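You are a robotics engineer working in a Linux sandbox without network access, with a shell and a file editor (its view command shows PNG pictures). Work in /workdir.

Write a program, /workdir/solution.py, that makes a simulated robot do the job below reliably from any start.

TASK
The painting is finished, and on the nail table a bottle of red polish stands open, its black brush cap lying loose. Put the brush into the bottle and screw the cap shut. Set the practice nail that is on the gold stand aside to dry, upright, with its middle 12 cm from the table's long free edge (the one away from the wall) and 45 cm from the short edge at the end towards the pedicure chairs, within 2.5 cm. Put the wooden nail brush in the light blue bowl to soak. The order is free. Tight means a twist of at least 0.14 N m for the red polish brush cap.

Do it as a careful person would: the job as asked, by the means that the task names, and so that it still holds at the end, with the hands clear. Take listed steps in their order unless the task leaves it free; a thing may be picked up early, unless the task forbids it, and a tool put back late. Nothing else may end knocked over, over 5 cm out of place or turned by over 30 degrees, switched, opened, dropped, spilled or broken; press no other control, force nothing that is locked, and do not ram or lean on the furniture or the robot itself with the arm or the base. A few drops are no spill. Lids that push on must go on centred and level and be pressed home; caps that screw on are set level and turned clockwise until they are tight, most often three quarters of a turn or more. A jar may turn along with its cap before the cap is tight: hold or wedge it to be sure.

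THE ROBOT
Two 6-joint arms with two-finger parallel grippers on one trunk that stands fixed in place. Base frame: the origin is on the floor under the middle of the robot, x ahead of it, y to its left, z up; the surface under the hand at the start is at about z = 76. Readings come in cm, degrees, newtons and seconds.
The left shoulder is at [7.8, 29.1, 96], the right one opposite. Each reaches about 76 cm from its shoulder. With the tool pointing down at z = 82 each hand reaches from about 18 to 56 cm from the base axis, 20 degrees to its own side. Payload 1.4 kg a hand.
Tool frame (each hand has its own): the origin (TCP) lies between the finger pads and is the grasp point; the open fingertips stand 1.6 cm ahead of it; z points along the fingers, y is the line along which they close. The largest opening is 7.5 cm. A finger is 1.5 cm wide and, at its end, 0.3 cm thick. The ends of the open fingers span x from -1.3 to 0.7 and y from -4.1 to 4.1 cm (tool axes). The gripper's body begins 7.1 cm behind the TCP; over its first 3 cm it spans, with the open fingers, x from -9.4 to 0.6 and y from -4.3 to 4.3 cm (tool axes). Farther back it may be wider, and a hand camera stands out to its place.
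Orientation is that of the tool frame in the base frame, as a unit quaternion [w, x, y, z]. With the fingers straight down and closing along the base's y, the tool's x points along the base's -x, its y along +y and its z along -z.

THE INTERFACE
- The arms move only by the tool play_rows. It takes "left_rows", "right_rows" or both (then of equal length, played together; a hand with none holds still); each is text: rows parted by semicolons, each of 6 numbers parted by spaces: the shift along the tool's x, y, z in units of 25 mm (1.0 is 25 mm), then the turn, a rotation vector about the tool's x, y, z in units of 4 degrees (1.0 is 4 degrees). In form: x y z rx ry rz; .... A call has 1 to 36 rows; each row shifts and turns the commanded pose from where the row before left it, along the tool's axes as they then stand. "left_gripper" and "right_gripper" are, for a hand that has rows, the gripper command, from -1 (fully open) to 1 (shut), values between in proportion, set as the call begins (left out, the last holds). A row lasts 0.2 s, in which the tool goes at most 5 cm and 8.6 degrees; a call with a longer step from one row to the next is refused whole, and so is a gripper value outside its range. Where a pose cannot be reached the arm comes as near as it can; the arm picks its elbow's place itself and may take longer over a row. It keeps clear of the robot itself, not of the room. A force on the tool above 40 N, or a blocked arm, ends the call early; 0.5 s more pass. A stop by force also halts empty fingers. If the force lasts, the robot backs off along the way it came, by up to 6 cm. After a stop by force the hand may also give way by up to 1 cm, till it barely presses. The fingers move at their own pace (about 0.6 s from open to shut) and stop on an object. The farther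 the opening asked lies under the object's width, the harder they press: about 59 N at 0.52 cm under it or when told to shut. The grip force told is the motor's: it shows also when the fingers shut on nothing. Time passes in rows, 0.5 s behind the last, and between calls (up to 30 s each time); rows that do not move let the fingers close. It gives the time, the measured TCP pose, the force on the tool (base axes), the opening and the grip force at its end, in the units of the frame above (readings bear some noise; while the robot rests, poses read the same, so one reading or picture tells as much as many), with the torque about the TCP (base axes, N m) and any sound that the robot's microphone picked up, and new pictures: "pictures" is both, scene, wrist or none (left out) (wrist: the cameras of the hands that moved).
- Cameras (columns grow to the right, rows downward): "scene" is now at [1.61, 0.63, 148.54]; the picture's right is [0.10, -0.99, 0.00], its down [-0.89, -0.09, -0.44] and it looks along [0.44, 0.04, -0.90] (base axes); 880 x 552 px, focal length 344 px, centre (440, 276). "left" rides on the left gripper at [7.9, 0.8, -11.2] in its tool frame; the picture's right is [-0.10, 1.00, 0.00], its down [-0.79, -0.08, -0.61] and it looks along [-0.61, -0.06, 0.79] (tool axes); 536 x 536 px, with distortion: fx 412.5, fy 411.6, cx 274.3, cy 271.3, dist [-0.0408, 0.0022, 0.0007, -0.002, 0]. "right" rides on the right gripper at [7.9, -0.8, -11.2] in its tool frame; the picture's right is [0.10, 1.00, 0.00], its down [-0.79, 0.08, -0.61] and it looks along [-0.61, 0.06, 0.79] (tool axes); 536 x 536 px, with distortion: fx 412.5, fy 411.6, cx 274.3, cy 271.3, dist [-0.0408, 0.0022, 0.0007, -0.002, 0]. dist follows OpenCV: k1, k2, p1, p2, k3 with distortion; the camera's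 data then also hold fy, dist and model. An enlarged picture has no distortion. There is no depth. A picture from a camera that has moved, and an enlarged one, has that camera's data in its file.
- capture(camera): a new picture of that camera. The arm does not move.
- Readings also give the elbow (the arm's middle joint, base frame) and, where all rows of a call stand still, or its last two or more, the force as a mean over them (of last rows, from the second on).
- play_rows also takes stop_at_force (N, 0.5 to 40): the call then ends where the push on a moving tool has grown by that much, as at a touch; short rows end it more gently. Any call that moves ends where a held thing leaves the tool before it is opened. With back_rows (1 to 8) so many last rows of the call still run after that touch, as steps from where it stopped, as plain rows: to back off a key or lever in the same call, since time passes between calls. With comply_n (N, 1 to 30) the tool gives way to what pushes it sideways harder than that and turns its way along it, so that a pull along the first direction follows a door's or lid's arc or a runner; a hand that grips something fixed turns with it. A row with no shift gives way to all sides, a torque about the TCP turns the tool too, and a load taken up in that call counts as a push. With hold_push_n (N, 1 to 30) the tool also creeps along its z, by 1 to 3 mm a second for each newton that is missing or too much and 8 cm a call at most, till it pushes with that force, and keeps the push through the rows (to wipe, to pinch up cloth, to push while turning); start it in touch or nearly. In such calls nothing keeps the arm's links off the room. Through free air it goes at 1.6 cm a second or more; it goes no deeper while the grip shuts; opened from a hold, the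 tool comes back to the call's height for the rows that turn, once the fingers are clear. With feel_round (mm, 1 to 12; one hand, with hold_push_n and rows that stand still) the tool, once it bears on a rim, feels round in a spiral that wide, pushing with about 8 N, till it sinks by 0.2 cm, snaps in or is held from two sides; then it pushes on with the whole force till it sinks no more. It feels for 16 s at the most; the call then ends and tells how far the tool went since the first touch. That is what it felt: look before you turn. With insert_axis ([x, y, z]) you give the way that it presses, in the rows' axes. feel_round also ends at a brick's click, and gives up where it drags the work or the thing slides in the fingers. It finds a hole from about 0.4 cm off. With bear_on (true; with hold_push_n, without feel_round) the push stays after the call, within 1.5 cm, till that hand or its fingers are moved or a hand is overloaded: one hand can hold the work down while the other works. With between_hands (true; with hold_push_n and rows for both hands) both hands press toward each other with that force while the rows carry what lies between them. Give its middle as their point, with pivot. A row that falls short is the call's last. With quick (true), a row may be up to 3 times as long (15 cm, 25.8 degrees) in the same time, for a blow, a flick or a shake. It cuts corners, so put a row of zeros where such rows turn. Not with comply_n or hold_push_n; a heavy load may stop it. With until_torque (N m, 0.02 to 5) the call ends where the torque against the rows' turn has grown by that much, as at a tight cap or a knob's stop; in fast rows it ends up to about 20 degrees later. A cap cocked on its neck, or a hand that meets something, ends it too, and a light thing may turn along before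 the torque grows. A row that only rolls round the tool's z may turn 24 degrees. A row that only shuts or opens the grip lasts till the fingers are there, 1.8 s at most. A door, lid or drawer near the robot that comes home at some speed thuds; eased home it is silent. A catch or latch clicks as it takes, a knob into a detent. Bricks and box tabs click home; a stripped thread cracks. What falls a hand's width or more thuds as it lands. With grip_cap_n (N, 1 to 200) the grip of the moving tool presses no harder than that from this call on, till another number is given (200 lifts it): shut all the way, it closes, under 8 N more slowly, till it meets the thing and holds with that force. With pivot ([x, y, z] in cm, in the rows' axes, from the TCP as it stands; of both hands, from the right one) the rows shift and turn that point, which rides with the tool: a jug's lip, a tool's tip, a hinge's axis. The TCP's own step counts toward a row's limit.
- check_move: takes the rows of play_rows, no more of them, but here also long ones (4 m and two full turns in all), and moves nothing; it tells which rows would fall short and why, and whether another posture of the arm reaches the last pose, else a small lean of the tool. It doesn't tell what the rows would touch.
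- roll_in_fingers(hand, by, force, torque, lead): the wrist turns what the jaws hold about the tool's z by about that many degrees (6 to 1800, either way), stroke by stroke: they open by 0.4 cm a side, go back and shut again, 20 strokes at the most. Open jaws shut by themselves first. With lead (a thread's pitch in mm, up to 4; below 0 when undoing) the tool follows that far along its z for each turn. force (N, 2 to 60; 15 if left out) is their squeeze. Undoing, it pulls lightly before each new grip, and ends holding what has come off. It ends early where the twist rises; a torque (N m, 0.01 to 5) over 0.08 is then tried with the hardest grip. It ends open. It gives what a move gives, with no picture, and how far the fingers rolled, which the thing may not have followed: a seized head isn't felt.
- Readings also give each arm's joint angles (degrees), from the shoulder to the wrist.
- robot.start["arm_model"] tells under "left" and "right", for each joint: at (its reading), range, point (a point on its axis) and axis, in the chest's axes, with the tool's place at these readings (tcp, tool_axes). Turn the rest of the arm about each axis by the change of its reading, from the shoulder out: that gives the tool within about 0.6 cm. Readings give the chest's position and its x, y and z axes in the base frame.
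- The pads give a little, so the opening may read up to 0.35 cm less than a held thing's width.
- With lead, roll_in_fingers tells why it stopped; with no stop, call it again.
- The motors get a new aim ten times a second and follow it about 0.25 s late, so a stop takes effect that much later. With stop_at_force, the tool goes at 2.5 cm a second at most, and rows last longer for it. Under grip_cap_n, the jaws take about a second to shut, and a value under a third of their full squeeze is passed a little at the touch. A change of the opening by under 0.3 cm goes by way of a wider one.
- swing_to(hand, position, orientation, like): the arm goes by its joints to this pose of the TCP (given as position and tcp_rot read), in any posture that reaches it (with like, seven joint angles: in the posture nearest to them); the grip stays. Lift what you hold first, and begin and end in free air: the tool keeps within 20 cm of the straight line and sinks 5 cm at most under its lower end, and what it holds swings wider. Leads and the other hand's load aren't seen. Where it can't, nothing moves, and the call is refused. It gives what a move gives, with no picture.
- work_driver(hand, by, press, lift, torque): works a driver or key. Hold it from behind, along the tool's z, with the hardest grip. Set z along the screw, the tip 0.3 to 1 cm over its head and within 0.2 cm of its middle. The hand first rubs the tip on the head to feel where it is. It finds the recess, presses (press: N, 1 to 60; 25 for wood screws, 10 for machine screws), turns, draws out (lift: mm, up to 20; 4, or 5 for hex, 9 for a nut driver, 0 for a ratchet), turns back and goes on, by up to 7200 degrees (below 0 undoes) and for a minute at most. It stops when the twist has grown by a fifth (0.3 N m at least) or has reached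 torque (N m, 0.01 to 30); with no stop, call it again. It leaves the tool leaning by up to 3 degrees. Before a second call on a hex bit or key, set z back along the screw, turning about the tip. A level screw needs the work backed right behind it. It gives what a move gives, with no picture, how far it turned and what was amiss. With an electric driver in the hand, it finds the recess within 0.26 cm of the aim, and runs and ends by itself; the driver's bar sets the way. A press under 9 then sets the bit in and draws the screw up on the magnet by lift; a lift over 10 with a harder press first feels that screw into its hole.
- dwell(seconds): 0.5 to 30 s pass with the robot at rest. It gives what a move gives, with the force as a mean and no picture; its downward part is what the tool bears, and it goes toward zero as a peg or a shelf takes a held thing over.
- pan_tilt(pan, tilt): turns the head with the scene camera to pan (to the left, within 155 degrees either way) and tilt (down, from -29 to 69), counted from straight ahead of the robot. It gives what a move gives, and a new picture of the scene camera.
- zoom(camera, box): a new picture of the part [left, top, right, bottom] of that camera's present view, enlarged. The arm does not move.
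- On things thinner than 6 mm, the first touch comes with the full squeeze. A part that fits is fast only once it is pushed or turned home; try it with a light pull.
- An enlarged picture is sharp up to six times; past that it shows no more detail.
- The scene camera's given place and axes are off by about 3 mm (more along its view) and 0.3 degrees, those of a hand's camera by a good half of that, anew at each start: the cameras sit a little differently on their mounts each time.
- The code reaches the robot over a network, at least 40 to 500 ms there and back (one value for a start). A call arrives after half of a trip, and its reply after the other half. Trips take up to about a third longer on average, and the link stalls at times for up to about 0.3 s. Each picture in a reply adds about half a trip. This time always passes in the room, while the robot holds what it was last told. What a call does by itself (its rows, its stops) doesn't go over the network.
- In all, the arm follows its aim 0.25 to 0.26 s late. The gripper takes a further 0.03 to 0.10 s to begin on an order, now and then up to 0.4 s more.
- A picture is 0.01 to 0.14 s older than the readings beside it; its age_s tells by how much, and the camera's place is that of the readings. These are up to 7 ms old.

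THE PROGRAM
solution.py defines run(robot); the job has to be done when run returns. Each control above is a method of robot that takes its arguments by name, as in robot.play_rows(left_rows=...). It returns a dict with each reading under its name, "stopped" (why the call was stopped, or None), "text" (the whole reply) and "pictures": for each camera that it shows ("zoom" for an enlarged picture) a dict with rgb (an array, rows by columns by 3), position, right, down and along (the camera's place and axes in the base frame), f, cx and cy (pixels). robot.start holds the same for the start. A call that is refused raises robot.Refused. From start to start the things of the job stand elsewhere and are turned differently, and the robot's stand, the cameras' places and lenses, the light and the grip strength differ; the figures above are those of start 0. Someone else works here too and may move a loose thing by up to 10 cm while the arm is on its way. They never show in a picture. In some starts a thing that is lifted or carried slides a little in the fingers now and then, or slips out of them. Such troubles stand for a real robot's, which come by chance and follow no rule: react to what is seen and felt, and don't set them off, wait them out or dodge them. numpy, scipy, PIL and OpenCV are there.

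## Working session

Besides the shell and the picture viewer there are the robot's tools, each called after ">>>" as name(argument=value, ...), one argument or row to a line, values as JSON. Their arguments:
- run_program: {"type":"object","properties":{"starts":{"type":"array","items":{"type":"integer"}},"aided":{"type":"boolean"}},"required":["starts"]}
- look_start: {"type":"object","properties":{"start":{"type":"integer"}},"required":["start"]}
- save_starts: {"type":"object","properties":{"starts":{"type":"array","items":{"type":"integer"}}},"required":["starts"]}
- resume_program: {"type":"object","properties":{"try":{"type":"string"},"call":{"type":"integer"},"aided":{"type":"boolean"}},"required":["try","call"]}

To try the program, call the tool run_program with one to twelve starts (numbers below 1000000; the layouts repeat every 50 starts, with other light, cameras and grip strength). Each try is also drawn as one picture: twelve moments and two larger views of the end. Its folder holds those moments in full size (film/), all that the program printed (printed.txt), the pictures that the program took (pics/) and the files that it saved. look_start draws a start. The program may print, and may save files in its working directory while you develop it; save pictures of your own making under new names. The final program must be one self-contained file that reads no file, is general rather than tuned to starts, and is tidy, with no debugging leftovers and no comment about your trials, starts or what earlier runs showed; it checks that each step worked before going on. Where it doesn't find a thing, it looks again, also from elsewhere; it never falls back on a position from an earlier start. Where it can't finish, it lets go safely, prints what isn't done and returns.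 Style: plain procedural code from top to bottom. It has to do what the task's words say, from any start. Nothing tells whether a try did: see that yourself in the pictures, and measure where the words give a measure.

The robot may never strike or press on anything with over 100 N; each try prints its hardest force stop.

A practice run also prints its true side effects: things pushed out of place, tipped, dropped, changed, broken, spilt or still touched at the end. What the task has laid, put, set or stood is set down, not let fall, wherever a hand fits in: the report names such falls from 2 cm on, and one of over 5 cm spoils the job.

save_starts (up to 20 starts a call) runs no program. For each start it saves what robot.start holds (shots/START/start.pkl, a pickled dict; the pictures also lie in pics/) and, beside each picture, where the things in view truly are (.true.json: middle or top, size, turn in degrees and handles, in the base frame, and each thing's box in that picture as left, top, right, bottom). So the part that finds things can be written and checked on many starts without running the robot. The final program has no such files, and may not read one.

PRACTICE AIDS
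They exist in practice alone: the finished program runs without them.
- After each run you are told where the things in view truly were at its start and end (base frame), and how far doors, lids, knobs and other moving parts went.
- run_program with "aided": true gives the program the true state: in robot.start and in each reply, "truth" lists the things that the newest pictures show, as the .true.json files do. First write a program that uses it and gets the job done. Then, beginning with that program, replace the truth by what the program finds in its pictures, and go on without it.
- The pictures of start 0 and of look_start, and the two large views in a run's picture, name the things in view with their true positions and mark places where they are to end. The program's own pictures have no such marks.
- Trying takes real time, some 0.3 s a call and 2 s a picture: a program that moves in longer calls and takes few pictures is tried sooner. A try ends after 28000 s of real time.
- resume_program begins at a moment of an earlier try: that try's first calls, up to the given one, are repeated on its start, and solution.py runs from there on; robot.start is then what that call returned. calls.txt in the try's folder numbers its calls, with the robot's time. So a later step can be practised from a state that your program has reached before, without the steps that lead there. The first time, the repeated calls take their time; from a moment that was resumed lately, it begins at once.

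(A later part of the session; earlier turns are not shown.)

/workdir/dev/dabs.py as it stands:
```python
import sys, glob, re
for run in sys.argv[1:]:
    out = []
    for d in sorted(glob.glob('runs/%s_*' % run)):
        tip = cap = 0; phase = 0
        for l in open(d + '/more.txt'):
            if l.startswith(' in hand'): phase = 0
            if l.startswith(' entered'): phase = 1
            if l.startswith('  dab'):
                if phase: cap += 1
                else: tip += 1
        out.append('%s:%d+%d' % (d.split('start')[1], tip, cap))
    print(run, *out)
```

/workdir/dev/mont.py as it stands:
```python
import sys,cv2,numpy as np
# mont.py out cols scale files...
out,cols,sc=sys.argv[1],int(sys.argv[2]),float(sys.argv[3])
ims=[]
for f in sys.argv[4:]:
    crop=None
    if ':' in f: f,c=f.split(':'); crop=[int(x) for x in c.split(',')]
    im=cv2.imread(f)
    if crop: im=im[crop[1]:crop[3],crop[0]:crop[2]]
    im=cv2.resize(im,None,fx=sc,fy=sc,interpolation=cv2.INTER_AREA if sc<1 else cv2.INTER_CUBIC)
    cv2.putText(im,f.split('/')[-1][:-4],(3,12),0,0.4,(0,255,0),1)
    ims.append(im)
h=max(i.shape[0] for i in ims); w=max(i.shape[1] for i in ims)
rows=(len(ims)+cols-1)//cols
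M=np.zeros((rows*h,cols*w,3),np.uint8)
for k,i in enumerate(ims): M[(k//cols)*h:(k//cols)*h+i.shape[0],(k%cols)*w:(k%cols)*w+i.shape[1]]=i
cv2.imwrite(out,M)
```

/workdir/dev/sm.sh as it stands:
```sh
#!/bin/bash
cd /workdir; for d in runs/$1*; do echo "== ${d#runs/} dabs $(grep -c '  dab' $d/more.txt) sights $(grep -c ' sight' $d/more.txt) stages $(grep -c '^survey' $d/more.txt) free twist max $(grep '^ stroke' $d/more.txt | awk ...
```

>>> run_program(
  starts=[2024,2025,2026,2027,2028,2029,2030,2031,2032,2033,2034,2035],
)

```text
start 2024: the program ran to its end; ended at 666 s after 410 calls; force stops 0; side effects: none; picture: runs/060_start2024/film.png
truly, at the start (base frame, cm): red polish middle [58.7, 18.3, 78.4], turned -118.0 degrees; practice nail on the gold stand middle [59.9, -5.8, 77.3], turned -40.0 degrees; nail brush middle [66.7, 12.9, 77.7], turned 109.0 degrees; soak bowl middle [47.4, -23.0, 78.8], turned 46.0 degrees; red polish brush cap middle [50.3, -10.1, 77.1], turned 0.0 degrees; pink polish brush cap middle [65.0, 0.0, 80.2], turned -90.0 degrees
truly, at the end (base frame, cm): red polish middle [60.0, 18.2, 78.4], turned -116.0 degrees; practice nail on the gold stand middle [44.7, 20.0, 77.3], turned -12.0 degrees; nail table top [70.5, -7.5, 76.0], turned 0.0 degrees; nail brush middle [42.2, -25.3, 79.4], turned -8.0 degrees; soak bowl middle [42.2, -25.3, 78.8], turned 45.0 degrees
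truly, parts that move: nail lamp key slides from 0 (shut) to 2 (open) mm: -0 at the start, -0 to -0 on the way, -0 at the end
Setback in screwing the red polish shut: the bowl is no longer where it was.
The cap is tight after 367 degrees, at 0.60 N m.
All three jobs are done.

start 2025: the program ran to its end; ended at 697 s after 507 calls; force stops 0; side effects: none; picture: runs/060_start2025/film.png
truly, at the start (base frame, cm): red polish middle [34.3, 1.4, 78.4], turned -25.0 degrees; practice nail on the gold stand middle [51.5, -7.3, 77.3], turned -88.0 degrees; nail table top [60.5, -7.5, 76.0], turned 0.0 degrees; nail brush middle [41.1, 13.1, 77.7], turned 96.0 degrees; soak bowl middle [42.0, -30.2, 78.8], turned 7.0 degrees; red polish brush cap middle [40.3, -10.1, 77.1], turned 0.0 degrees; pink polish brush cap middle [55.0, 0.0, 80.2], turned -90.0 degrees; pink polish middle [55.0, 0.0, 78.4], turned -90.0 degrees; coral polish brush cap middle [61.0, -7.0, 80.2], turned -70.0 degrees; practice nail on the grey stand middle [54.7, -23.5, 77.3], turned 0.0 degrees; coral polish middle [61.0, -7.0, 78.4], turned -70.0 degrees; practice nail on the black stand middle [55.9, -31.0, 77.3], turned 0.0 degrees
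truly, at the end (base frame, cm): red polish middle [36.4, 1.9, 78.4], turned -39.0 degrees; practice nail on the gold stand middle [35.6, 19.9, 77.3], turned -83.0 degrees; nail table top [60.5, -7.5, 76.0], turned 0.0 degrees; nail brush middle [42.5, -30.4, 79.3], turned 140.0 degrees; soak bowl middle [42.0, -30.2, 78.8], turned 7.0 degrees
truly, parts that move: nail lamp key slides from 0 (shut) to 2 (open) mm: -0 at the start, -0 to -0 on the way, -0 at the end
The cap is tight after 382 degrees, at 0.56 N m.
Setback in putting the nail brush in the bowl: the brush is no longer where it was.
Setback in putting the nail brush in the bowl: the right arm stopped short (stopped in row 9 (right hand): the held thing left the tool).
Setback in setting the practice nail aside: the right arm stopped short (stopped in row 17 (right hand): the held thing left the tool).
All three jobs are done.

start 2026: the program ran to its end; ended at 596 s after 341 calls; force stops 0; side effects: none; picture: runs/060_start2026/film.png
truly, at the start (base frame, cm): red polish middle [44.7, 10.0, 78.4], turned -17.0 degrees; practice nail on the gold stand middle [62.5, -0.9, 77.3], turned 23.0 degrees; nail table top [70.5, -2.5, 76.0], turned 0.0 degrees; nail brush middle [55.2, 20.6, 77.7], turned -166.0 degrees; soak bowl middle [45.6, -25.3, 78.8], turned -78.0 degrees; red polish brush cap middle [50.3, -5.1, 77.1], turned 0.0 degrees; pink polish brush cap middle [65.0, 5.0, 80.2], turned -90.0 degrees; pink polish middle [65.0, 5.0, 78.4], turned -90.0 degrees
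truly, at the end (base frame, cm): red polish middle [44.9, 9.7, 78.4], turned -17.0 degrees; practice nail on the gold stand middle [44.7, 24.8, 77.3], turned 33.0 degrees; nail table top [70.5, -2.5, 76.0], turned 0.0 degrees; nail brush middle [45.9, -25.4, 79.4], turned 137.0 degrees; soak bowl middle [45.6, -25.3, 78.8], turned -78.0 degrees
truly, parts that move: nail lamp key slides from 0 (shut) to 2 (open) mm: -0 at the start, -0 to -0 on the way, -0 at the end
The cap is tight after 367 degrees, at 0.70 N m.
All three jobs are done.

start 2027: the program ran to its end; ended at 750 s after 402 calls; force stops 0; side effects: none; picture: runs/060_start2027/film.png
truly, at the start (base frame, cm): red polish middle [54.4, 0.4, 78.4], turned -94.0 degrees; practice nail on the gold stand middle [62.0, -19.1, 77.3], turned -59.0 degrees; nail table top [65.5, -12.5, 76.0], turned 0.0 degrees; nail brush middle [49.3, 17.7, 77.7], turned -178.0 degrees; soak bowl middle [41.2, -25.2, 78.8], turned -37.0 degrees; red polish brush cap middle [45.3, -15.1, 77.1], turned 0.0 degrees; pink polish brush cap middle [60.0, -5.0, 80.2], turned -90.0 degrees; pink polish middle [60.0, -5.0, 78.4], turned -90.0 degrees; practice nail on the grey stand middle [59.7, -28.5, 77.3], turned 0.0 degrees; coral polish brush cap middle [66.0, -12.0, 80.2], turned -70.0 degrees; coral polish middle [66.0, -12.0, 78.4], turned -70.0 degrees
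truly, at the end (base frame, cm): red polish middle [54.8, 0.2, 78.4], turned -119.0 degrees; practice nail on the gold stand middle [39.7, 15.0, 77.3], turned -124.0 degrees; nail table top [65.5, -12.5, 76.0], turned 0.0 degrees; nail brush middle [41.2, -25.3, 79.4], turned 180.0 degrees; soak bowl middle [41.2, -25.2, 78.8], turned -37.0 degrees
truly, parts that move: nail lamp key slides from 0 (shut) to 2 (open) mm: -0 at the start, -0 to -0 on the way, -0 at the end
The cap is tight after 377 degrees, at 0.71 N m.
Setback in setting the practice nail aside: the fingers have not got hold of the stand.
All three jobs are done.

start 2028: the program ran to its end; ended at 524 s after 336 calls; force stops 0; side effects: none; picture: runs/060_start2028/film.png
truly, at the start (base frame, cm): red polish middle [33.9, -6.3, 78.4], turned 85.0 degrees; practice nail on the gold stand middle [55.9, -21.6, 77.3], turned -172.0 degrees; nail table top [60.5, -12.5, 76.0], turned 0.0 degrees; nail brush middle [63.1, -3.1, 77.7], turned -10.0 degrees; soak bowl middle [40.2, -39.6, 78.8], turned -28.0 degrees; red polish brush cap middle [40.3, -15.1, 77.1], turned 0.0 degrees; pink polish brush cap middle [55.0, -5.0, 80.2], turned -90.0 degrees; practice nail on the grey stand middle [54.7, -28.5, 77.3], turned 0.0 degrees; pink polish middle [55.0, -5.0, 78.4], turned -90.0 degrees; practice nail on the black stand middle [55.9, -36.0, 77.3], turned 0.0 degrees; coral polish brush cap middle [61.0, -12.0, 80.2], turned -70.0 degrees; coral polish middle [61.0, -12.0, 78.4], turned -70.0 degrees; practice nail on the green stand middle [65.0, -25.0, 77.3], turned 0.0 degrees
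truly, at the end (base frame, cm): red polish middle [34.5, -6.1, 78.4], turned 77.0 degrees; practice nail on the gold stand middle [35.0, 15.7, 77.3], turned -173.0 degrees; nail table top [60.5, -12.5, 76.0], turned 0.0 degrees; nail brush middle [40.2, -39.5, 79.4], turned 28.0 degrees; soak bowl middle [40.2, -39.6, 78.8], turned -28.0 degrees
truly, parts that move: nail lamp key slides from 0 (shut) to 2 (open) mm: -0 at the start, -0 to -0 on the way, -0 at the end
The cap is tight after 380 degrees, at 0.70 N m.
Setback in putting the nail brush in the bowl: the brush is no longer where it was.
All three jobs are done.

start 2029: the program ran to its end; ended at 514 s after 355 calls; force stops 0; side effects: none; picture: runs/060_start2029/film.png
truly, at the start (base frame, cm): red polish middle [49.5, 12.0, 78.4], turned 73.0 degrees; practice nail on the gold stand middle [57.0, -15.4, 77.3], turned 97.0 degrees; nail table top [60.5, -7.5, 76.0], turned 0.0 degrees; nail brush middle [48.5, 25.3, 77.7], turned -29.0 degrees; soak bowl middle [35.3, -19.6, 78.8], turned 119.0 degrees; red polish brush cap middle [40.3, -10.1, 77.1], turned 0.0 degrees; pink polish brush cap middle [55.0, 0.0, 80.2], turned -90.0 degrees; pink polish middle [55.0, 0.0, 78.4], turned -90.0 degrees; coral polish brush cap middle [61.0, -7.0, 80.2], turned -70.0 degrees; coral polish middle [61.0, -7.0, 78.4], turned -70.0 degrees; practice nail on the black stand middle [55.9, -31.0, 77.3], turned 0.0 degrees
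truly, at the end (base frame, cm): red polish middle [49.9, 12.4, 78.4], turned 42.0 degrees; practice nail on the gold stand middle [35.3, 19.8, 77.3], turned 89.0 degrees; nail table top [60.5, -7.5, 76.0], turned 0.0 degrees; nail brush middle [35.4, -19.6, 79.4], turned -58.0 degrees; soak bowl middle [35.3, -19.6, 78.8], turned 119.0 degrees
truly, parts that move: nail lamp key slides from 0 (shut) to 2 (open) mm: -0 at the start, -0 to -0 on the way, -0 at the end
The cap is tight after 377 degrees, at 0.57 N m.
All three jobs are done.

start 2030: the program ran to its end; ended at 629 s after 333 calls; force stops 0; side effects: none; picture: runs/060_start2030/film.png
truly, at the start (base frame, cm): red polish middle [35.4, 16.3, 78.4], turned -131.0 degrees; practice nail on the gold stand middle [63.5, -0.6, 77.3], turned 69.0 degrees; nail table top [65.8, 12.7, 76.0], turned 45.0 degrees; nail brush middle [50.4, 28.3, 77.7], turned -105.0 degrees; soak bowl middle [58.8, -24.5, 78.8], turned 44.0 degrees; pink polish brush cap middle [56.6, 14.1, 80.2], turned -45.0 degrees; pink polish middle [56.6, 14.1, 78.4], turned -45.0 degrees; nail lamp middle [56.6, 42.4, 80.8], turned 45.0 degrees; red polish brush cap middle [53.3, -3.4, 77.1], turned 45.0 degrees; coral polish brush cap middle [65.8, 13.4, 80.2], turned -25.0 degrees; yellow hand towel middle [28.7, 54.4, 76.3], its own corners [[28.3, 32.9, 76.3], [48.7, 52.5, 76.3], [29.5, 73.9, 76.3], [9.1, 54.3, 76.3]], 100% lying open; coral polish middle [65.8, 13.4, 78.4], turned -25.0 degrees; white buffer block middle [72.8, 26.1, 77.2], turned 70.0 degrees
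truly, at the end (base frame, cm): red polish middle [36.2, 16.8, 78.4], turned -124.0 degrees; practice nail on the gold stand middle [28.5, 13.8, 77.3], turned 119.0 degrees; nail table top [65.8, 12.7, 76.0], turned 45.0 degrees; nail brush middle [58.7, -24.2, 79.4], turned 174.0 degrees; soak bowl middle [58.8, -24.5, 78.8], turned 44.0 degrees
truly, parts that move: nail lamp key slides from 0 (shut) to 2 (open) mm: -0 at the start, -0 to -0 on the way, -0 at the end; massage lotion pump slides from 0 (shut) to 13 (open) mm: -0 at the start, -0 to -0 on the way, -0 at the end; dial turns from 0 (shut) to 355 (open) degrees: 0 at the start, 0 to 0 on the way, 0 at the end
The cap is tight after 367 degrees, at 0.62 N m.
All three jobs are done.

start 2031: the program ran to its end; ended at 669 s after 379 calls; force stops 0; side effects: none; picture: runs/060_start2031/film.png
truly, at the start (base frame, cm): red polish middle [44.1, 15.6, 78.4], turned 165.0 degrees; practice nail on the gold stand middle [52.6, 5.2, 77.3], turned -75.0 degrees; nail table top [65.8, 12.7, 76.0], turned 45.0 degrees; nail brush middle [51.3, 21.6, 77.7], turned 86.0 degrees; soak bowl middle [61.4, -17.8, 78.8], turned 72.0 degrees; pink polish brush cap middle [56.6, 14.1, 80.2], turned -45.0 degrees; red polish brush cap middle [53.3, -3.4, 77.1], turned 45.0 degrees; pink polish middle [56.6, 14.1, 78.4], turned -45.0 degrees; nail lamp key middle [53.7, 39.6, 85.9], slid to -0.0 (shut 0.0, open 0.2); coral polish brush cap middle [65.8, 13.4, 80.2], turned -25.0 degrees; nail lamp middle [56.6, 42.4, 80.8], turned 45.0 degrees; yellow hand towel middle [28.7, 54.4, 76.3], its own corners [[28.3, 32.9, 76.3], [48.7, 52.5, 76.3], [29.5, 73.9, 76.3], [9.1, 54.3, 76.3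]], 100% lying open; coral polish middle [65.8, 13.4, 78.4], turned -25.0 degrees
truly, at the end (base frame, cm): red polish middle [44.6, 15.8, 78.4], turned 163.0 degrees; practice nail on the gold stand middle [28.9, 14.2, 77.3], turned -165.0 degrees; nail table top [65.8, 12.7, 76.0], turned 45.0 degrees; nail brush middle [61.4, -17.7, 79.4], turned 16.0 degrees; soak bowl middle [61.4, -17.8, 78.8], turned 72.0 degrees
truly, parts that move: nail lamp key slides from 0 (shut) to 2 (open) mm: -0 at the start, -0 to -0 on the way, -0 at the end; massage lotion pump slides from 0 (shut) to 13 (open) mm: -0 at the start, -0 to -0 on the way, -0 at the end; dial turns from 0 (shut) to 355 (open) degrees: 0 at the start, 0 to 0 on the way, 0 at the end
The cap is tight after 370 degrees, at 0.67 N m.
All three jobs are done.

start 2032: the program ran to its end; ended at 452 s after 298 calls; force stops 0; side effects: none; picture: runs/060_start2032/film.png
truly, at the start (base frame, cm): red polish middle [48.6, 17.9, 78.4], turned -27.0 degrees; practice nail on the gold stand middle [57.9, -12.4, 77.3], turned 179.0 degrees; nail table top [65.5, -7.5, 76.0], turned 0.0 degrees; nail brush middle [56.8, 10.1, 77.7], turned -154.0 degrees; soak bowl middle [39.4, -19.6, 78.8], turned 108.0 degrees; red polish brush cap middle [45.3, -10.1, 77.1], turned 0.0 degrees; pink polish brush cap middle [60.0, 0.0, 80.2], turned -90.0 degrees; pink polish middle [60.0, 0.0, 78.4], turned -90.0 degrees; coral polish brush cap middle [66.0, -7.0, 80.2], turned -70.0 degrees; practice nail on the grey stand middle [59.7, -23.5, 77.3], turned 0.0 degrees
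truly, at the end (base frame, cm): red polish middle [49.5, 18.4, 78.4], turned -32.0 degrees; practice nail on the gold stand middle [40.1, 20.2, 77.3], turned -102.0 degrees; nail table top [65.5, -7.5, 76.0], turned 0.0 degrees; nail brush middle [39.4, -19.6, 79.4], turned 132.0 degrees; soak bowl middle [39.4, -19.6, 78.8], turned 108.0 degrees
truly, parts that move: nail lamp key slides from 0 (shut) to 2 (open) mm: -0 at the start, -0 to -0 on the way, -0 at the end
The cap is tight after 375 degrees, at 0.55 N m.
All three jobs are done.

start 2033: the program ran to its end; ended at 512 s after 350 calls; force stops 0; side effects: none; picture: runs/060_start2033/film.png
truly, at the start (base frame, cm): red polish middle [35.0, -3.2, 78.4], turned 4.0 degrees; practice nail on the gold stand middle [56.4, -18.9, 77.3], turned 180.0 degrees; nail table top [65.5, -12.5, 76.0], turned 0.0 degrees; nail brush middle [64.0, 22.4, 77.7], turned 45.0 degrees; soak bowl middle [34.5, -20.7, 78.8], turned -90.0 degrees; red polish brush cap middle [45.3, -15.1, 77.1], turned 0.0 degrees; pink polish brush cap middle [60.0, -5.0, 80.2], turned -90.0 degrees; pink polish middle [60.0, -5.0, 78.4], turned -90.0 degrees; practice nail on the grey stand middle [59.7, -28.5, 77.3], turned 0.0 degrees; coral polish brush cap middle [66.0, -12.0, 80.2], turned -70.0 degrees; coral polish middle [66.0, -12.0, 78.4], turned -70.0 degrees
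truly, at the end (base frame, cm): red polish middle [35.7, -2.3, 78.4], turned 7.0 degrees; practice nail on the gold stand middle [40.3, 15.2, 77.3], turned 174.0 degrees; nail table top [65.5, -12.5, 76.0], turned 0.0 degrees; nail brush middle [34.5, -20.3, 79.4], turned -58.0 degrees; soak bowl middle [34.5, -20.7, 78.8], turned -90.0 degrees
truly, parts that move: nail lamp key slides from 0 (shut) to 2 (open) mm: -0 at the start, -0 to -0 on the way, -0 at the end; massage lotion pump slides from 0 (shut) to 13 (open) mm: -0 at the start, -0 to -0 on the way, -0 at the end
The cap is tight after 380 degrees, at 0.58 N m.
Setback in setting the practice nail aside: the stand is no longer where it was.
All three jobs are done.

start 2034: the program ran to its end; ended at 694 s after 396 calls; force stops 0; side effects: none; picture: runs/060_start2034/film.png
truly, at the start (base frame, cm): red polish middle [40.9, 14.0, 78.4], turned 110.0 degrees; practice nail on the gold stand middle [64.8, -2.3, 77.3], turned 127.0 degrees; nail table top [72.8, 5.7, 76.0], turned 45.0 degrees; nail brush middle [45.0, 28.1, 77.7], turned 60.0 degrees; soak bowl middle [61.6, -28.2, 78.8], turned -35.0 degrees; nail lamp key middle [60.8, 32.5, 85.9], slid to -0.0 (shut 0.0, open 0.2); pink polish brush cap middle [63.6, 7.1, 80.2], turned -45.0 degrees; yellow hand towel middle [35.7, 47.3, 76.3], its own corners [[35.4, 25.8, 76.3], [55.8, 45.4, 76.3], [36.5, 66.8, 76.3], [16.1, 47.2, 76.3]], 100% lying open; pink polish middle [63.6, 7.1, 78.4], turned -45.0 degrees; red polish brush cap middle [60.4, -10.5, 77.1], turned 45.0 degrees; nail lamp middle [63.6, 35.4, 80.8], turned 45.0 degrees
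truly, at the end (base frame, cm): red polish middle [41.6, 14.1, 78.4], turned 92.0 degrees; practice nail on the gold stand middle [35.2, 6.8, 77.3], turned 146.0 degrees; nail table top [72.8, 5.7, 76.0], turned 45.0 degrees; nail brush middle [61.9, -28.0, 79.4], turned 9.0 degrees; soak bowl middle [61.6, -28.2, 78.8], turned -35.0 degrees
truly, parts that move: nail lamp key slides from 0 (shut) to 2 (open) mm: -0 at the start, -0 to -0 on the way, -0 at the end; massage lotion pump slides from 0 (shut) to 13 (open) mm: -0 at the start, -0 to -0 on the way, -0 at the end
The cap is tight after 395 degrees, at 0.61 N m.
All three jobs are done.

start 2035: the program ran to its end; ended at 763 s after 455 calls; force stops 0; side effects: none; picture: runs/060_start2035/film.png
truly, at the start (base frame, cm): red polish middle [46.0, 12.9, 78.4], turned -169.0 degrees; practice nail on the gold stand middle [56.4, 3.0, 77.3], turned 49.0 degrees; nail table top [65.8, 12.7, 76.0], turned 45.0 degrees; nail brush middle [54.2, 20.7, 77.7], turned -115.0 degrees; soak bowl middle [62.6, -22.0, 78.8], turned -141.0 degrees; pink polish brush cap middle [56.6, 14.1, 80.2], turned -45.0 degrees; pink polish middle [56.6, 14.1, 78.4], turned -45.0 degrees; nail lamp key middle [53.7, 39.6, 85.9], slid to -0.0 (shut 0.0, open 0.2); red polish brush cap middle [53.3, -3.4, 77.1], turned 45.0 degrees; coral polish brush cap middle [65.8, 13.4, 80.2], turned -25.0 degrees; coral polish middle [65.8, 13.4, 78.4], turned -25.0 degrees; nail lamp middle [56.6, 42.4, 80.8], turned 45.0 degrees
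truly, at the end (base frame, cm): red polish middle [46.3, 13.4, 78.4], turned 180.0 degrees; practice nail on the gold stand middle [29.0, 14.3, 77.3], turned -45.0 degrees; nail table top [65.8, 12.7, 76.0], turned 45.0 degrees; nail brush middle [62.8, -22.0, 79.4], turned 4.0 degrees; soak bowl middle [62.6, -22.0, 78.8], turned -141.0 degrees
truly, parts that move: nail lamp key slides from 0 (shut) to 2 (open) mm: -0 at the start, -0 to -0 on the way, -0 at the end; massage lotion pump slides from 0 (shut) to 13 (open) mm: -0 at the start, -0 to -0 on the way, -0 at the end; dial turns from 0 (shut) to 355 (open) degrees: 0 at the start, 0 to 0 on the way, 0 at the end
The cap is tight after 385 degrees, at 0.70 N m.
Setback in putting the nail brush in the bowl: the left arm stopped short (stopped in row 11 (left hand): the held thing left the tool).
Setback in putting the nail brush in the bowl: the brush is no longer where it was.
All three jobs are done.
```

```bash
cd /workdir; python3 dev/dabs.py 055 056 060; dev/sm.sh 060 | cut -c1-130; cat dev/caps.py; python3 dev/caps.py 060; cat runs/060_start2027/log.txt | tail -32 | cut -c1-170
```

```text
055 2000:3+4 2001:1+1 2002:1+3 2003:7+1 2004:4+11 2005:1+3 2006:1+1 2007:1+1 2008:1+1 2009:1+2 2010:1+4 2011:5+4
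056 2012:5+7 2013:1+21 2014:2+49 2015:4+5 2016:1+2 2017:1+3 2018:4+1 2019:1+14 2020:2+10 2021:4+4 2022:2+2 2023:13+10
060 2024:1+7 2025:4+11 2026:1+8 2027:1+5 2028:1+12 2029:2+4 2030:1+6 2031:1+1 2032:1+1 2033:1+1 2034:3+4 2035:1+10
== 060_start2024 dabs 8 sights 4 stages 10 free twist max 0.1
SETBACK 81.90 the bowl is no longer where it was
 firm 367.50 [0. 0.24 0.49 0.6] None None
== 060_start2025 dabs 15 sights 6 stages 12 free twist max 0.12
 firm 382.50 [0. 0.22 0.27 0.26 0.29 0.25 0.43 0.47 0.54 0.56] None None
SETBACK 513.10 the brush is no longer where it was
SETBACK 582.50 the right arm stopped short (stopped in row 9 (right hand): the held thing left the tool)
SETBACK 614.00 the right arm stopped short (stopped in row 17 (right hand): the held thing left the tool)
== 060_start2026 dabs 9 sights 4 stages 7 free twist max 0.12
 firm 367.50 [0. 0.26 0.52 0.7] None None
== 060_start2027 dabs 6 sights 3 stages 10 free twist max 0.1
 firm 377.50 [0.03 0.08 0.08 0.29 0.45 0.53 0.54 0.71] None None
SETBACK 683.90 the fingers have not got hold of the stand
== 060_start2028 dabs 13 sights 4 stages 7 free twist max 0.11
 firm 380.00 [0.04 0.18 0.22 0.24 0.27 0.28 0.34 0.54 0.7] None None
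SETBACK 379.30 the brush is no longer where it was
== 060_start2029 dabs 6 sights 3 stages 8 free twist max 0.09
 firm 377.50 [0. 0.28 0.28 0.36 0.3 0.08 0.34 0.57] None None
== 060_start2030 dabs 7 sights 4 stages 7 free twist max 0.11
 firm 367.50 [0.02 0.47 0.55 0.62] None None
== 060_start2031 dabs 2 sights 3 stages 9 free twist max 0.11
 firm 370.00 [0.1 0.36 0.54 0.65 0.67] None None
== 060_start2032 dabs 2 sights 3 stages 6 free twist max 0.1
 firm 375.00 [0. 0.25 0.24 0.41 0.48 0.51 0.55] None None
== 060_start2033 dabs 2 sights 3 stages 9 free twist max 0.09
 firm 380.00 [0.01 0.27 0.27 0.24 0.39 0.27 0.3 0.39 0.58] None None
SETBACK 461.90 the stand is no longer where it was
== 060_start2034 dabs 7 sights 3 stages 9 free twist max 0.1
 firm 395.00 [0.01 0.25 0.27 0.27 0.47 0.51 0.52 0.5 0.42 0.29 0.22 0.23 0.2 0.46 0.61] None None
== 060_start2035 dabs 11 sights 4 stages 11 free twist max 0.07
 firm 385.00 [0.04 0.24 0.23 0.37 0.4 0.3 0.18 0.17 0.35 0.57 0.7] None None
SETBACK 580.60 the left arm stopped short (stopped in row 11 (left hand): the held thing left the tool)
SETBACK 657.00 the brush is no longer where it was
import sys, glob, json
from PIL import Image, ImageDraw
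run=sys.argv[1]; ims=[]
for d in sorted(glob.glob('/workdir/runs/%s_*'%run)):
    f=sorted(glob.glob(d+'/pics/*_zoom.png'))[-1]
    im=Image.open(f).convert('RGB'); w,h=im.size
    im=im.crop((w//2-130,h//2-160,w//2+130,h//2+140)); ImageDraw.Draw(im).text((4,4),d.split('_')[-1],fill=(0,0,255)); ims.append(im)
c=5; out=Image.new('RGB',(260*c,300*((len(ims)+c-1)//c)))
for i,im in enumerate(ims): out.paste(im,(260*(i%c),300*(i//c)))
out.save('/workdir/pics/caps_%s.png'%run)
look left 6 6 47.42 [-0.03 -0.06 -0.03 -0.01 0.02 -0.02] [0.29 0.16 0.11 2.63 -2.68 -0.65]
  again brush [-0.02 -0.02 0.02] [1.59]
 grip brush 3.56 [-0.11 0.02 -0.4] [-0.4, -0.1, 1.8]
  travel left 2.00 2.00
look left 4 4 29.77 [-0.02 0.04 -0.04 0.05 -0. 0.08] [0.35 0.08 -0.11 1.51 -3.56 -0.64]
 down [0.01 0.17 0.25] -0.20
survey | brush [40. 0.1] [1.67] missing []
 direct brush right [0. 15. 0. 0.] 4.93
look right 14 13 98.53 [-0.11 0.19 0.01 0. -0. 0.08] [-0.52 1.17 0.24 0.72 -2.83 3.87]
look right 8 8 64.03 [-0.02 0. 0.02 -0.03 -0.03 -0.03] [-0.61 1.32 0.27 0.63 -2.87 4.11]
  again brush [-0. 0.01 -0.1] [1.67]
 grip brush 3.54 [-0. -0.13 -0.34] [-1.8, -0.4, 1.6]
  travel right 7.50 7.50
look right 4 4 26.26 [-0.02 -0.07 -0. 0.07 0.08 -0.02] [-0.24 0.69 0.25 -0.79 -3.35 4.11]
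 down [0.02 -0.02 -0.04] -0.40
survey | brush [42.2 -25.5] [1.2] missing []
 direct stand right [0. 45. 0. 0.] 4.46
look right 10 4 24.95 [0.05 -0. -0.03 0.08 -0.03 -0.27] [-0.26 0.43 0.49 -1.99 -5.1 2.34]
look right 5 5 33.16 [0.04 -0.02 0.05 0.03 -0.01 -0.03] [-0.23 0.71 0.53 -2.02 -5.08 2.63]
  again stand [-0.03 0.02 3.3] [1.22]
 grip stand 0.00 [0.14 0.12 -0.24] [-1.9, 0.4, 2.8]
SETBACK 683.90 the fingers have not got hold of the stand
survey | stand [57.1 -10.8] [1.25] missing []
 direct stand right [0. 51. 0. 0.] 4.94
look right 10 10 69.32 [-0.01 -0.03 -0.03 -0.16 -0.07 -0.01] [-0.13 0.54 0.26 -0.66 -6.22 2.16]
look right 2 2 14.10 [0.06 -0.03 -0. -0.01 -0.05 0.01] [-0.12 0.79 0.24 -0.68 -6.26 2.48]
  again stand [-0.03 0.04 -0.34] [1.09]
 grip stand 3.54 [0.15 0.18 -0.25] [1.4, -0.3, 2.2]
  travel right 2.00 2.33
 down [-0.15 -0.13 0.03] -0.20
survey | stand [39.7 15.4] [1.35] missing []
END None
```

View /workdir/pics/caps_060.png

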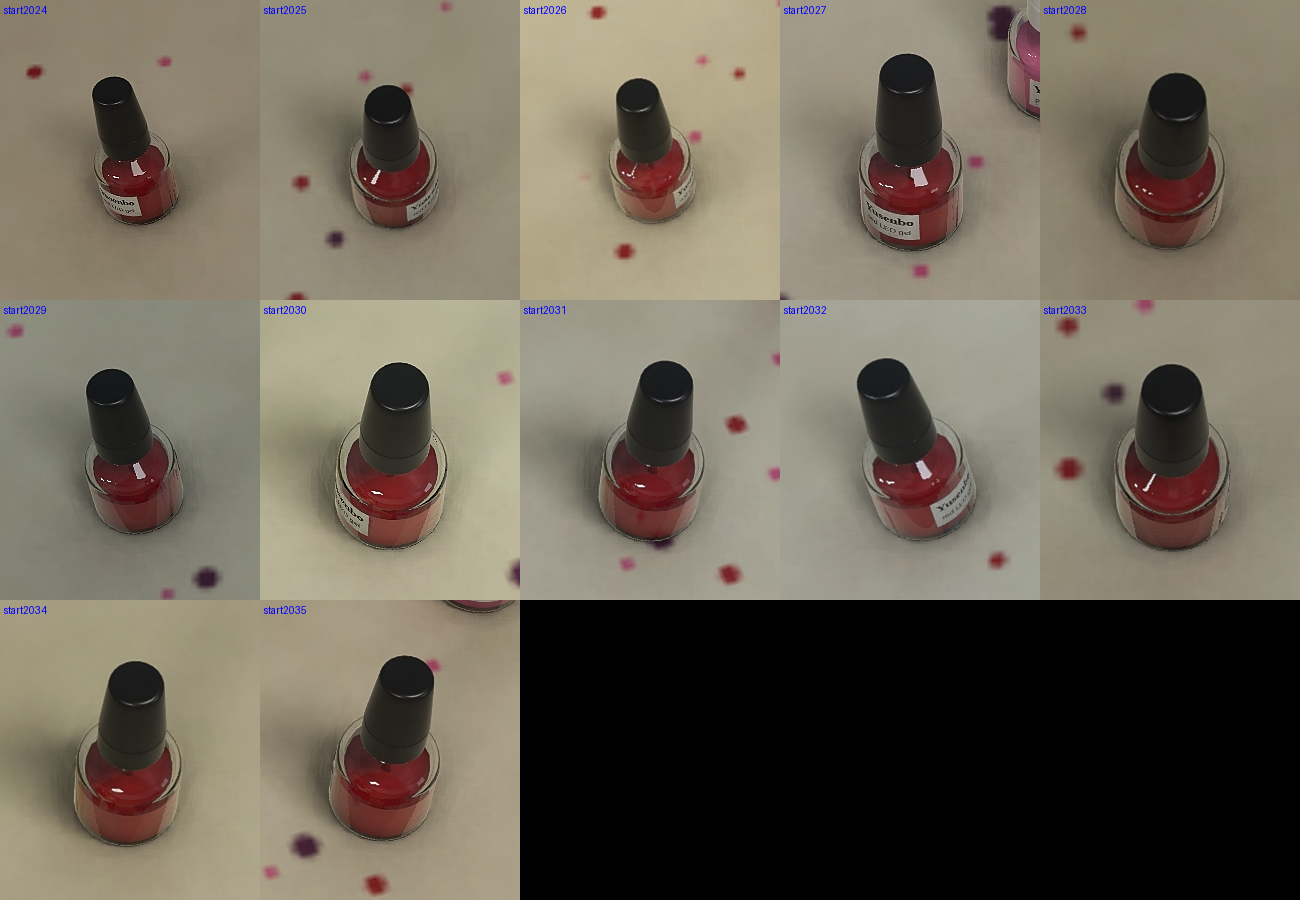

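```bash
cd /workdir; for s in 2025 2028 2035 2026; do echo == $s; grep -E "^  dab|^ sight|^ entered|^ in hand|pushed" runs/060_start$s/more.txt | cut -c1-110; done
```

```text
== 2025
 in hand [-0.14 0.02 0.06 -0.03 -0.93 0.02] [0.2 0.58] tilt 94.55 None
 in hand [0.03 0.06 0.24 -0.09 1.96 0.08] [0.41 0.86] tilt 2.12 None
 sight [0.02 -0.02 0.06] [0.62] [-3.37 -4.81 8.29]
  dab 0 [0. 0.] [0.18 0.19 4.18] [0.39 0.5 3.54] None
  dab 1 [0. 0.] [-0.09 -0.09 3.93] [-0.01 -0.1 2.84] None
 entered [0.37 0.17 0.38]
 sight [-0.12 0.18 0.19] [0.42] [0.12 -0.96 7.52]
  dab 0 [0. 0.] [0.25 0.29 1.25] [0.28 0.45 0.39] None
  dab 1 [0. 0.] [0.01 -0.2 0.6] [-0.18 -0.05 -0.33] None
 pushed [0.3 0.23 0.64] None
 in hand [-0.1 -0.01 0.08 0.15 -1.53 -0.28] [0.59 0.48] tilt 94.79 None
 in hand [0.12 -0.14 0.1 0.08 0.78 0.02] [0.56 0.3] tilt 1.37 None
 sight [-0.02 -0.1 0.13] [0.77] [-1.15 6.03 8.01]
  dab 0 [0. 0.] [0.07 -0.13 3.99] [0.46 -0.24 3.53] None
  dab 1 [-0.03 0.05] [0.14 0.08 3.97] [0.07 0.08 2.8] None
 entered [0.14 -0.04 -0.19]
 sight [-0.01 -0.06 0.03] [0.89] [0.18 0.86 7.17]
  dab 0 [0. 0.] [0.12 0.01 0.68] [0.32 -0.41 0.43] None
  dab 1 [0. 0.] [0.13 0.1 0.9] [0.08 -0.05 0.41] None
  dab 2 [-0.05 0.] [-0.08 0.02 0.73] [0.03 -0.07 0.43] None
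  dab 3 [-0.03 0.15] [0.1 0.1 0.69] [0.21 0.07 0.4] None
  dab 4 [-0.05 0.15] [-0.21 0.19 0.77] [-0.05 0.04 0.41] None
 entered [0.23 -0.01 0.11]
 sight [0.14 -0.14 0.01] [0.88] [0.19 0.99 7.39]
  dab 0 [0. 0.] [0.1 -0.09 0.79] [0.39 -0.4 0.36] None
  dab 1 [0. 0.] [-0.05 -0.02 0.82] [0.18 -0.21 0.39] None
  dab 2 [-0.03 0.05] [0.03 0.07 0.72] [0.14 -0.02 0.37] None
  dab 3 [-0.05 0.07] [-0.16 0.17 0.59] [-0.04 0.14 -0.18] None
 pushed [0.45 -0.37 0.7] None
 sight [0.15 0.05 0.21] [0.47] [-4.29 3.34 8.52]
== 2028
 in hand [-0.08 0.09 0.17 -0.08 -0.36 0.05] [0.52 0.94] tilt 95.07 None
 in hand [-0.03 -0.13 0.06 0.17 0.54 -0.13] [0.3 0.94] tilt 0.41 None
 sight [-0.32 0. 0.06] [0.69] [0.37 -5.82 8.57]
  dab 0 [0. 0.] [0.03 -0.03 4.07] [0.07 -0.02 2.89] None
 entered [-0.07 -0.05 -0.03]
 sight [-0.01 -0.04 -0.04] [0.69] [-0.07 -0.93 7.23]
  dab 0 [0. 0.] [-0.07 -0.04 0.73] [0.18 0.33 0.5] None
  dab 1 [0. -0.05] [0.04 -0.15 0.98] [0.17 -0.04 0.51] None
  dab 2 [-0.05 -0.03] [-0.1 -0.1 0.88] [0.08 0.1 0.53] None
  dab 3 [-0.05 -0.15] [-0.07 -0.19 0.76] [0.03 -0.12 0.51] None
  dab 4 [-0.1 0.12] [-0.13 0.06 0.74] [0.05 0.21 0.53] None
 entered [0.05 -0.09 -0.11]
 sight [0.05 -0.01 0.02] [0.5] [-0. -1.01 7.08]
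  dab 0 [0. 0.] [-0.01 -0.05 0.77] [0.16 0.31 0.54] None
  dab 1 [0. -0.05] [0.08 -0.02 1.] [0.11 0.05 0.51] None
  dab 2 [-0.03 -0.07] [-0.14 -0.12 0.65] [-0. -0.03 0.49] None
  dab 3 [-0.07 0.1] [-0.12 -0.11 0.84] [0.1 0.02 0.53] None
  dab 4 [-0.07 0.12] [-0.12 0.03 0.8] [0.03 0.14 0.5] None
  dab 5 [0.03 -0.2] [0.06 -0.35 0.85] [0. -0.09 0.48] None
  dab 6 [-0.03 0.25] [-0.02 0.2 0.87] [-0.08 0.24 -0.08] None
 pushed [0.09 0.24 0.78] None
 sight [0.11 -0.05 0.25] [0.47] [-3.63 3.94 8.84]
== 2035
 in hand [0.04 0. 0.14 -0.29 1.08 0.54] [0.56 0.94] tilt 96.30 None
 in hand [0.15 -0.01 -0.07 0.07 0.74 -0.14] [0.55 0.73] tilt 0.93 None
 sight [0.01 0.07 0.06] [0.56] [-5.8 -0.41 8.38]
  dab 0 [0. 0.] [0.11 0.04 4.46] [0.09 0.09 2.82] None
 entered [0.08 0.06 0.43]
 sight [-0.01 -0.01 -0.08] [0.38] [-0.5 0.11 7.92]
  dab 0 [0. 0.] [-0.01 -0.02 1.06] [0.1 0.27 0.4] None
  dab 1 [-0.05 -0.03] [-0.07 0.08 1.] [0.09 0.2 0.34] None
  dab 2 [-0.05 -0.03] [-0.02 -0.14 0.78] [0.07 0.09 0.36] None
  dab 3 [-0.15 0.] [-0.03 -0.04 0.79] [-0.08 0.14 0.37] None
  dab 4 [0.18 0.] [0.02 -0.27 0.6] [0.2 -0.04 0.3] None
 entered [-0.05 -0.21 -0.09]
 sight [0.03 0.06 0.06] [0.5] [-0.68 -0.23 7.25]
  dab 0 [0. 0.] [0.1 0.08 1.38] [0.12 0.15 0.35] None
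  dab 1 [-0.05 0.] [-0.03 0.05 1.07] [0.04 0.15 0.4] None
  dab 2 [-0.05 -0.05] [-0.17 -0.11 0.68] [-0.13 -0.01 0.36] None
  dab 3 [0.05 -0.05] [0.04 0.15 1.04] [-0.01 0.07 0.34] None
  dab 4 [0.07 -0.05] [-0.02 -0.12 0.68] [0.09 0.04 -0.25] None
 pushed [0.04 0.02 0.67] None
 sight [-0.07 -0.02 0.01] [0.41] [1.93 -4.76 8.94]
== 2026
 in hand [-0.29 0.11 -0.13 -0.33 -1.25 0.51] [0.2 0.56] tilt 93.59 None
 in hand [-0.08 -0.01 0.08 -0.55 1.49 0.98] [0.3 0.5] tilt 1.82 None
 sight [0.1 -0.04 0.22] [0.66] [-5.61 0.76 8.1]
  dab 0 [0. 0.] [-0.02 -0.09 3.83] [-0.05 -0.23 2.94] None
 entered [-0.06 -0.16 -0.16]
 sight [-0.01 -0.12 -0.03] [0.52] [-0.89 -0.14 6.73]
  dab 0 [0. 0.] [-0.19 -0.2 0.59] [0.21 0.12 0.5] None
  dab 1 [-0.12 0.03] [-0.22 -0.03 0.77] [-0.13 -0.04 0.5] None
  dab 2 [0.15 0.] [0.03 -0.06 0.82] [0.23 0.24 0.53] None
  dab 3 [-0.07 0.1] [-0.08 -0.01 0.93] [-0.02 0.12 0.51] None
  dab 4 [0.18 -0.07] [0.1 -0.18 0.72] [0.17 -0.04 0.47] None
 entered [-0. -0.21 -0.07]
 sight [0.1 0.08 0.2] [0.58] [-0.93 -0.4 6.59]
  dab 0 [0. 0.] [-0. -0.13 0.66] [0.08 0.03 0.39] None
  dab 1 [-0.1 0.03] [-0.15 -0.14 0.64] [0.1 0.24 0.65] None
  dab 2 [-0.18 0.] [-0.01 0.15 1.36] [-0.27 -0.2 -0.15] None
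 pushed [0.13 0.01 0.69] None
 sight [0.01 0.04 -0.07] [0.47] [-4.21 3.37 9.01]
```

```bash
cd /workdir; sed -n '/in hand/,$p' runs/060_start2025/more.txt | grep -v "drive\|bare" | head -50 | cut -c1-170; grep -n "zoom" runs/060_start2025/calls.txt | head -40 | cut -c1-100; ls runs/060_start2025/pics | head -80 | tr '\n' ' '
```

```text
 in hand [-0.14 0.02 0.06 -0.03 -0.93 0.02] [0.2 0.58] tilt 94.55 None
  travel right 2.00 3.90
look right 4 4 25.58 [-0.09 -0.05 0.34 0.16 -0.1 -0.02] [-0.75 0.11 1.1 0.35 -4.42 1.92]
  move right [30.82 -3.47 84.45] [-0.19 0.05 -0.09]
look right 3 3 22.40 [0.01 -0.01 -0. -0. -0. -0.01] [-0.75 0.11 1.09 0.37 -4.42 1.9]
 in hand [0.03 0.06 0.24 -0.09 1.96 0.08] [0.41 0.86] tilt 2.12 None
look right 3 3 22.36 [-0.02 -0.02 -0.02 -0.01 0.01 0.] [-0.76 0.09 1.07 0.35 -4.41 1.91]
 sight [0.02 -0.02 0.06] [0.62] [-3.37 -4.81 8.29]
  travel right 6.10 6.13
  move right [33.51 0.5 86.43] [0.11 0.15 0.18]
  move right [33.51 0.5 85.93] [0.18 0.19 0.13]
  move right [33.51 0.5 85.15] [0.07 0.14 0.18]
  move right [33.51 0.5 84.7] [0.39 0.5 0.71]
  dab 0 [0. 0.] [0.18 0.19 4.18] [0.39 0.5 3.54] None
  move right [33.37 0.33 86.19] [0.25 0.19 0.5]
  move right [33.37 0.33 85.69] [0.06 0.09 0.12]
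  move right [33.37 0.33 85.05] [0.08 0.08 0.08]
  move right [33.37 0.33 84.6] [0.13 0.07 0.11]
  dab 1 [0. 0.] [-0.09 -0.09 3.93] [-0.01 -0.1 2.84] None
  move right [33.5 0.45 83.28] [0.37 0.17 0.38]
 entered [0.37 0.17 0.38]
look right 3 3 21.08 [0.1 -0.03 0.09 0.01 -0. -0.04] [-0.79 0.12 1.14 0.28 -4.36 1.97]
 sight [-0.12 0.18 0.19] [0.42] [0.12 -0.96 7.52]
  move right [33.39 0.68 83.34] [0.34 0.16 0.37]
  move right [33.39 0.68 82.84] [0.25 0.29 0.4]
  move right [33.39 0.68 82.04] [0.09 0.23 0.42]
  move right [33.39 0.68 81.59] [0.28 0.45 0.79]
  dab 0 [0. 0.] [0.25 0.29 1.25] [0.28 0.45 0.39] None
  move right [33.26 0.49 83.11] [0.17 0.09 0.3]
  move right [33.26 0.49 82.61] [0.14 -0.02 -0.02]
  move right [33.26 0.49 82.11] [-0.08 0.16 -0.02]
  move right [33.26 0.49 81.66] [-0.05 0.13 0.]
  dab 1 [0. 0.] [0.01 -0.2 0.6] [-0.18 -0.05 -0.33] None
  move right [33.21 0.63 81.09] [0.3 0.23 0.64]
 pushed [0.3 0.23 0.64] None
  move right [33.51 0.86 81.53] [0.06 0.11 0.23]
  move right [33.55 0.98 86.76] [0.04 0.16 0.48]
  travel right 14.00 24.26
    part pink bottle pink [54.34 -0.01 -5.71] 0.53 0.70
    part pink bottle pink [54.34 -0.03 6.78] 0.53 0.70
    part pink bottle pink [54.35 0.02 -1.79] 0.50 0.70
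    part pink bottle pink [54.35 0.01 -3.45] 0.53 0.70
    part coral bottle coral [60.38 -7.07 -3.29] 0.53 0.63
    part coral bottle coral [60.4 -7.08 -3.57] 0.50 0.64
    part coral bottle coral [60.38 -7.07 -3.32] 0.50 0.63
    part coral bottle coral [60.39 -7.05 -0.48] 0.47 0.64
    part capped bottle black [68.9 -11.41 1.21] 0.12 0.31
    part capped bottle red [68.9 -11.41 1.21] 0.00 0.00
    part capped bottle black [66.8 26.02 4.81] 0.33 0.45
    part capped bottle red [66.8 26.02 4.81] 0.00 0.00
8:8 17.5 s zoom
9:9 17.6 s zoom
10:10 17.7 s zoom
11:11 17.8 s zoom
12:12 18.3 s zoom
13:13 18.5 s zoom
55:55 99.4 s zoom
56:56 99.5 s zoom
57:57 99.7 s zoom
58:58 99.8 s zoom
59:59 100.4 s zoom
60:60 100.6 s zoom
75:75 122.3 s zoom
81:81 129.7 s zoom
83:83 130.0 s zoom
96:96 145.4 s zoom
111:111 170.5 s zoom
112:112 170.7 s zoom
113:113 170.8 s zoom
114:114 170.9 s zoom
115:115 171.4 s zoom
116:116 171.6 s zoom
117:117 171.8 s zoom
140:140 203.8 s zoom
141:141 203.9 s zoom
142:142 204.0 s zoom
143:143 204.2 s zoom
144:144 204.8 s zoom
145:145 205.0 s zoom
146:146 205.2 s zoom
162:162 227.3 s zoom
168:168 234.9 s zoom
170:170 235.1 s zoom
183:183 249.4 s zoom
202:202 272.9 s zoom
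223:223 304.6 s zoom
224:224 304.7 s zoom
225:225 304.9 s zoom
226:226 305.0 s zoom
227:227 305.6 s zoom
000_left.json 000_left.png 000_right.json 000_right.png 000_scene.json 000_scene.png 005_scene.json 005_scene.png 006_scene.json 006_scene.png 007_scene.json 007_scene.png 008_scene.json 008_scene.png 009_scene.json 009_scene.png 010_zoom.json 010_zoom.png 011_zoom.json 011_zoom.png 012_zoom.json 012_zoom.png 013_zoom.json 013_zoom.png 014_zoom.json 014_zoom.png 015_zoom.json 015_zoom.png 018_left.json 018_left.png 020_left.json 020_left.png 023_left.json 023_left.png 025_left.json 025_left.png 029_right.json 029_right.png 032_right.json 032_right.png 034_right.json 034_right.png 037_right.json 037_right.png 043_scene.json 043_scene.png 044_right.json 044_right.png 046_scene.json 046_scene.png 047_right.json 047_right.png 056_scene.json 056_scene.png 057_right.json 057_right.png 067_scene.json 067_scene.png 068_zoom.json 068_zoom.png 069_zoom.json 069_zoom.png 070_zoom.json 070_zoom.png 071_zoom.json 071_zoom.png 072_zoom.json 072_zoom.png 073_zoom.json 073_zoom.png 078_scene.json 078_scene.png 079_right.json 079_right.png 081_scene.json 081_scene.png 082_right.json 082_right.png 089_right.json 089_right.png 
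```

```bash
cd /workdir; d=runs/060_start2025; grep -E "^survey| relay| direct|^plan" $d/log.txt | cut -c1-200; z=($(ls $d/pics/*_zoom.png)); echo ${z[@]:12:12}; python3 dev/mont.py pics/m2025.png 3 0.7 ${z[13]} ${z[14]} ${z[15]} ${z[20]} ${z[21]} ${z[22]}
```

```text
survey | pink bottle [54.3 0.] [1.37] | coral bottle [60.4 -7.1] [1.29] | bottle [34. 1.4] [1.56 1.41] | cap [39.9 -9.9] [1.34 1.34] | stand [51.2 -7.3] [1.2] | brush [40.7 13.2] [1.56] | bowl [41.6 -
plan cap inf 7.88 [2.2 1.67] [1.58 1.58]
 relay right [0. 15. 0. 0.] [45. -15. 77.19] 3.82
survey | cap [45. -15.1] [1.43 1.34] missing []
 direct cap right [180. -33. 0. 0.] 3.79
survey | bottle [34.4 3.1] [1.59 1.32] | cap [31.4 -4.] [1.36 0.71] missing []
plan cap inf 7.68 [1.58 1.67] [1.61 1.58]
 relay right [0. 15. 0. 0.] [40. -5. 77.19] 3.86
survey | cap [40. -5.] [1.43 0.74] missing []
 direct cap left [180. -33. 0. 0.] 3.85
survey | capped bottle [35.4 2.3] [0.92 3.28] missing ['bottle', 'cap']
survey | capped bottle [36. 1.9] [0.89 3.28] missing []
 direct brush right [0. 38. 0. 0.] 7.43
survey | brush [49.6 13.2] [1.61] missing []
plan brush 11.92 10.49 [1.8 4.07] [inf 3.97]
 relay left [0. 28. 0. 0.] [40. -10. 76.] 5.64
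survey | brush [39.8 -10.2] [1.51] missing []
 direct brush right [0. 15. 0. 0.] 5.08
survey | brush [39.2 -10.2] [1.56] missing []
 direct stand right [0. 38. 0. 0.] 4.02
survey | stand [39.6 10.2] [1.2] missing []
 direct stand left [0. 0. 0. 0.] 3.17
survey | stand [35.2 20.] [1.22] missing []
 direct brush right [0. 28. 0. 0.] 5.87
survey | brush [42.9 -31.3] [1.41] missing []
runs/060_start2025/pics/090_zoom.png runs/060_start2025/pics/096_zoom.png runs/060_start2025/pics/098_zoom.png runs/060_start2025/pics/112_zoom.png runs/060_start2025/pics/130_zoom.png runs/060_start2025/pics/131_zoom.png runs/060_start2025/pics/132_zoom.png runs/060_start2025/pics/133_zoom.png runs/060_start2025/pics/134_zoom.png runs/060_start2025/pics/135_zoom.png runs/060_start2025/pics/136_zoom.png runs/060_start2025/pics/161_zoom.png
```

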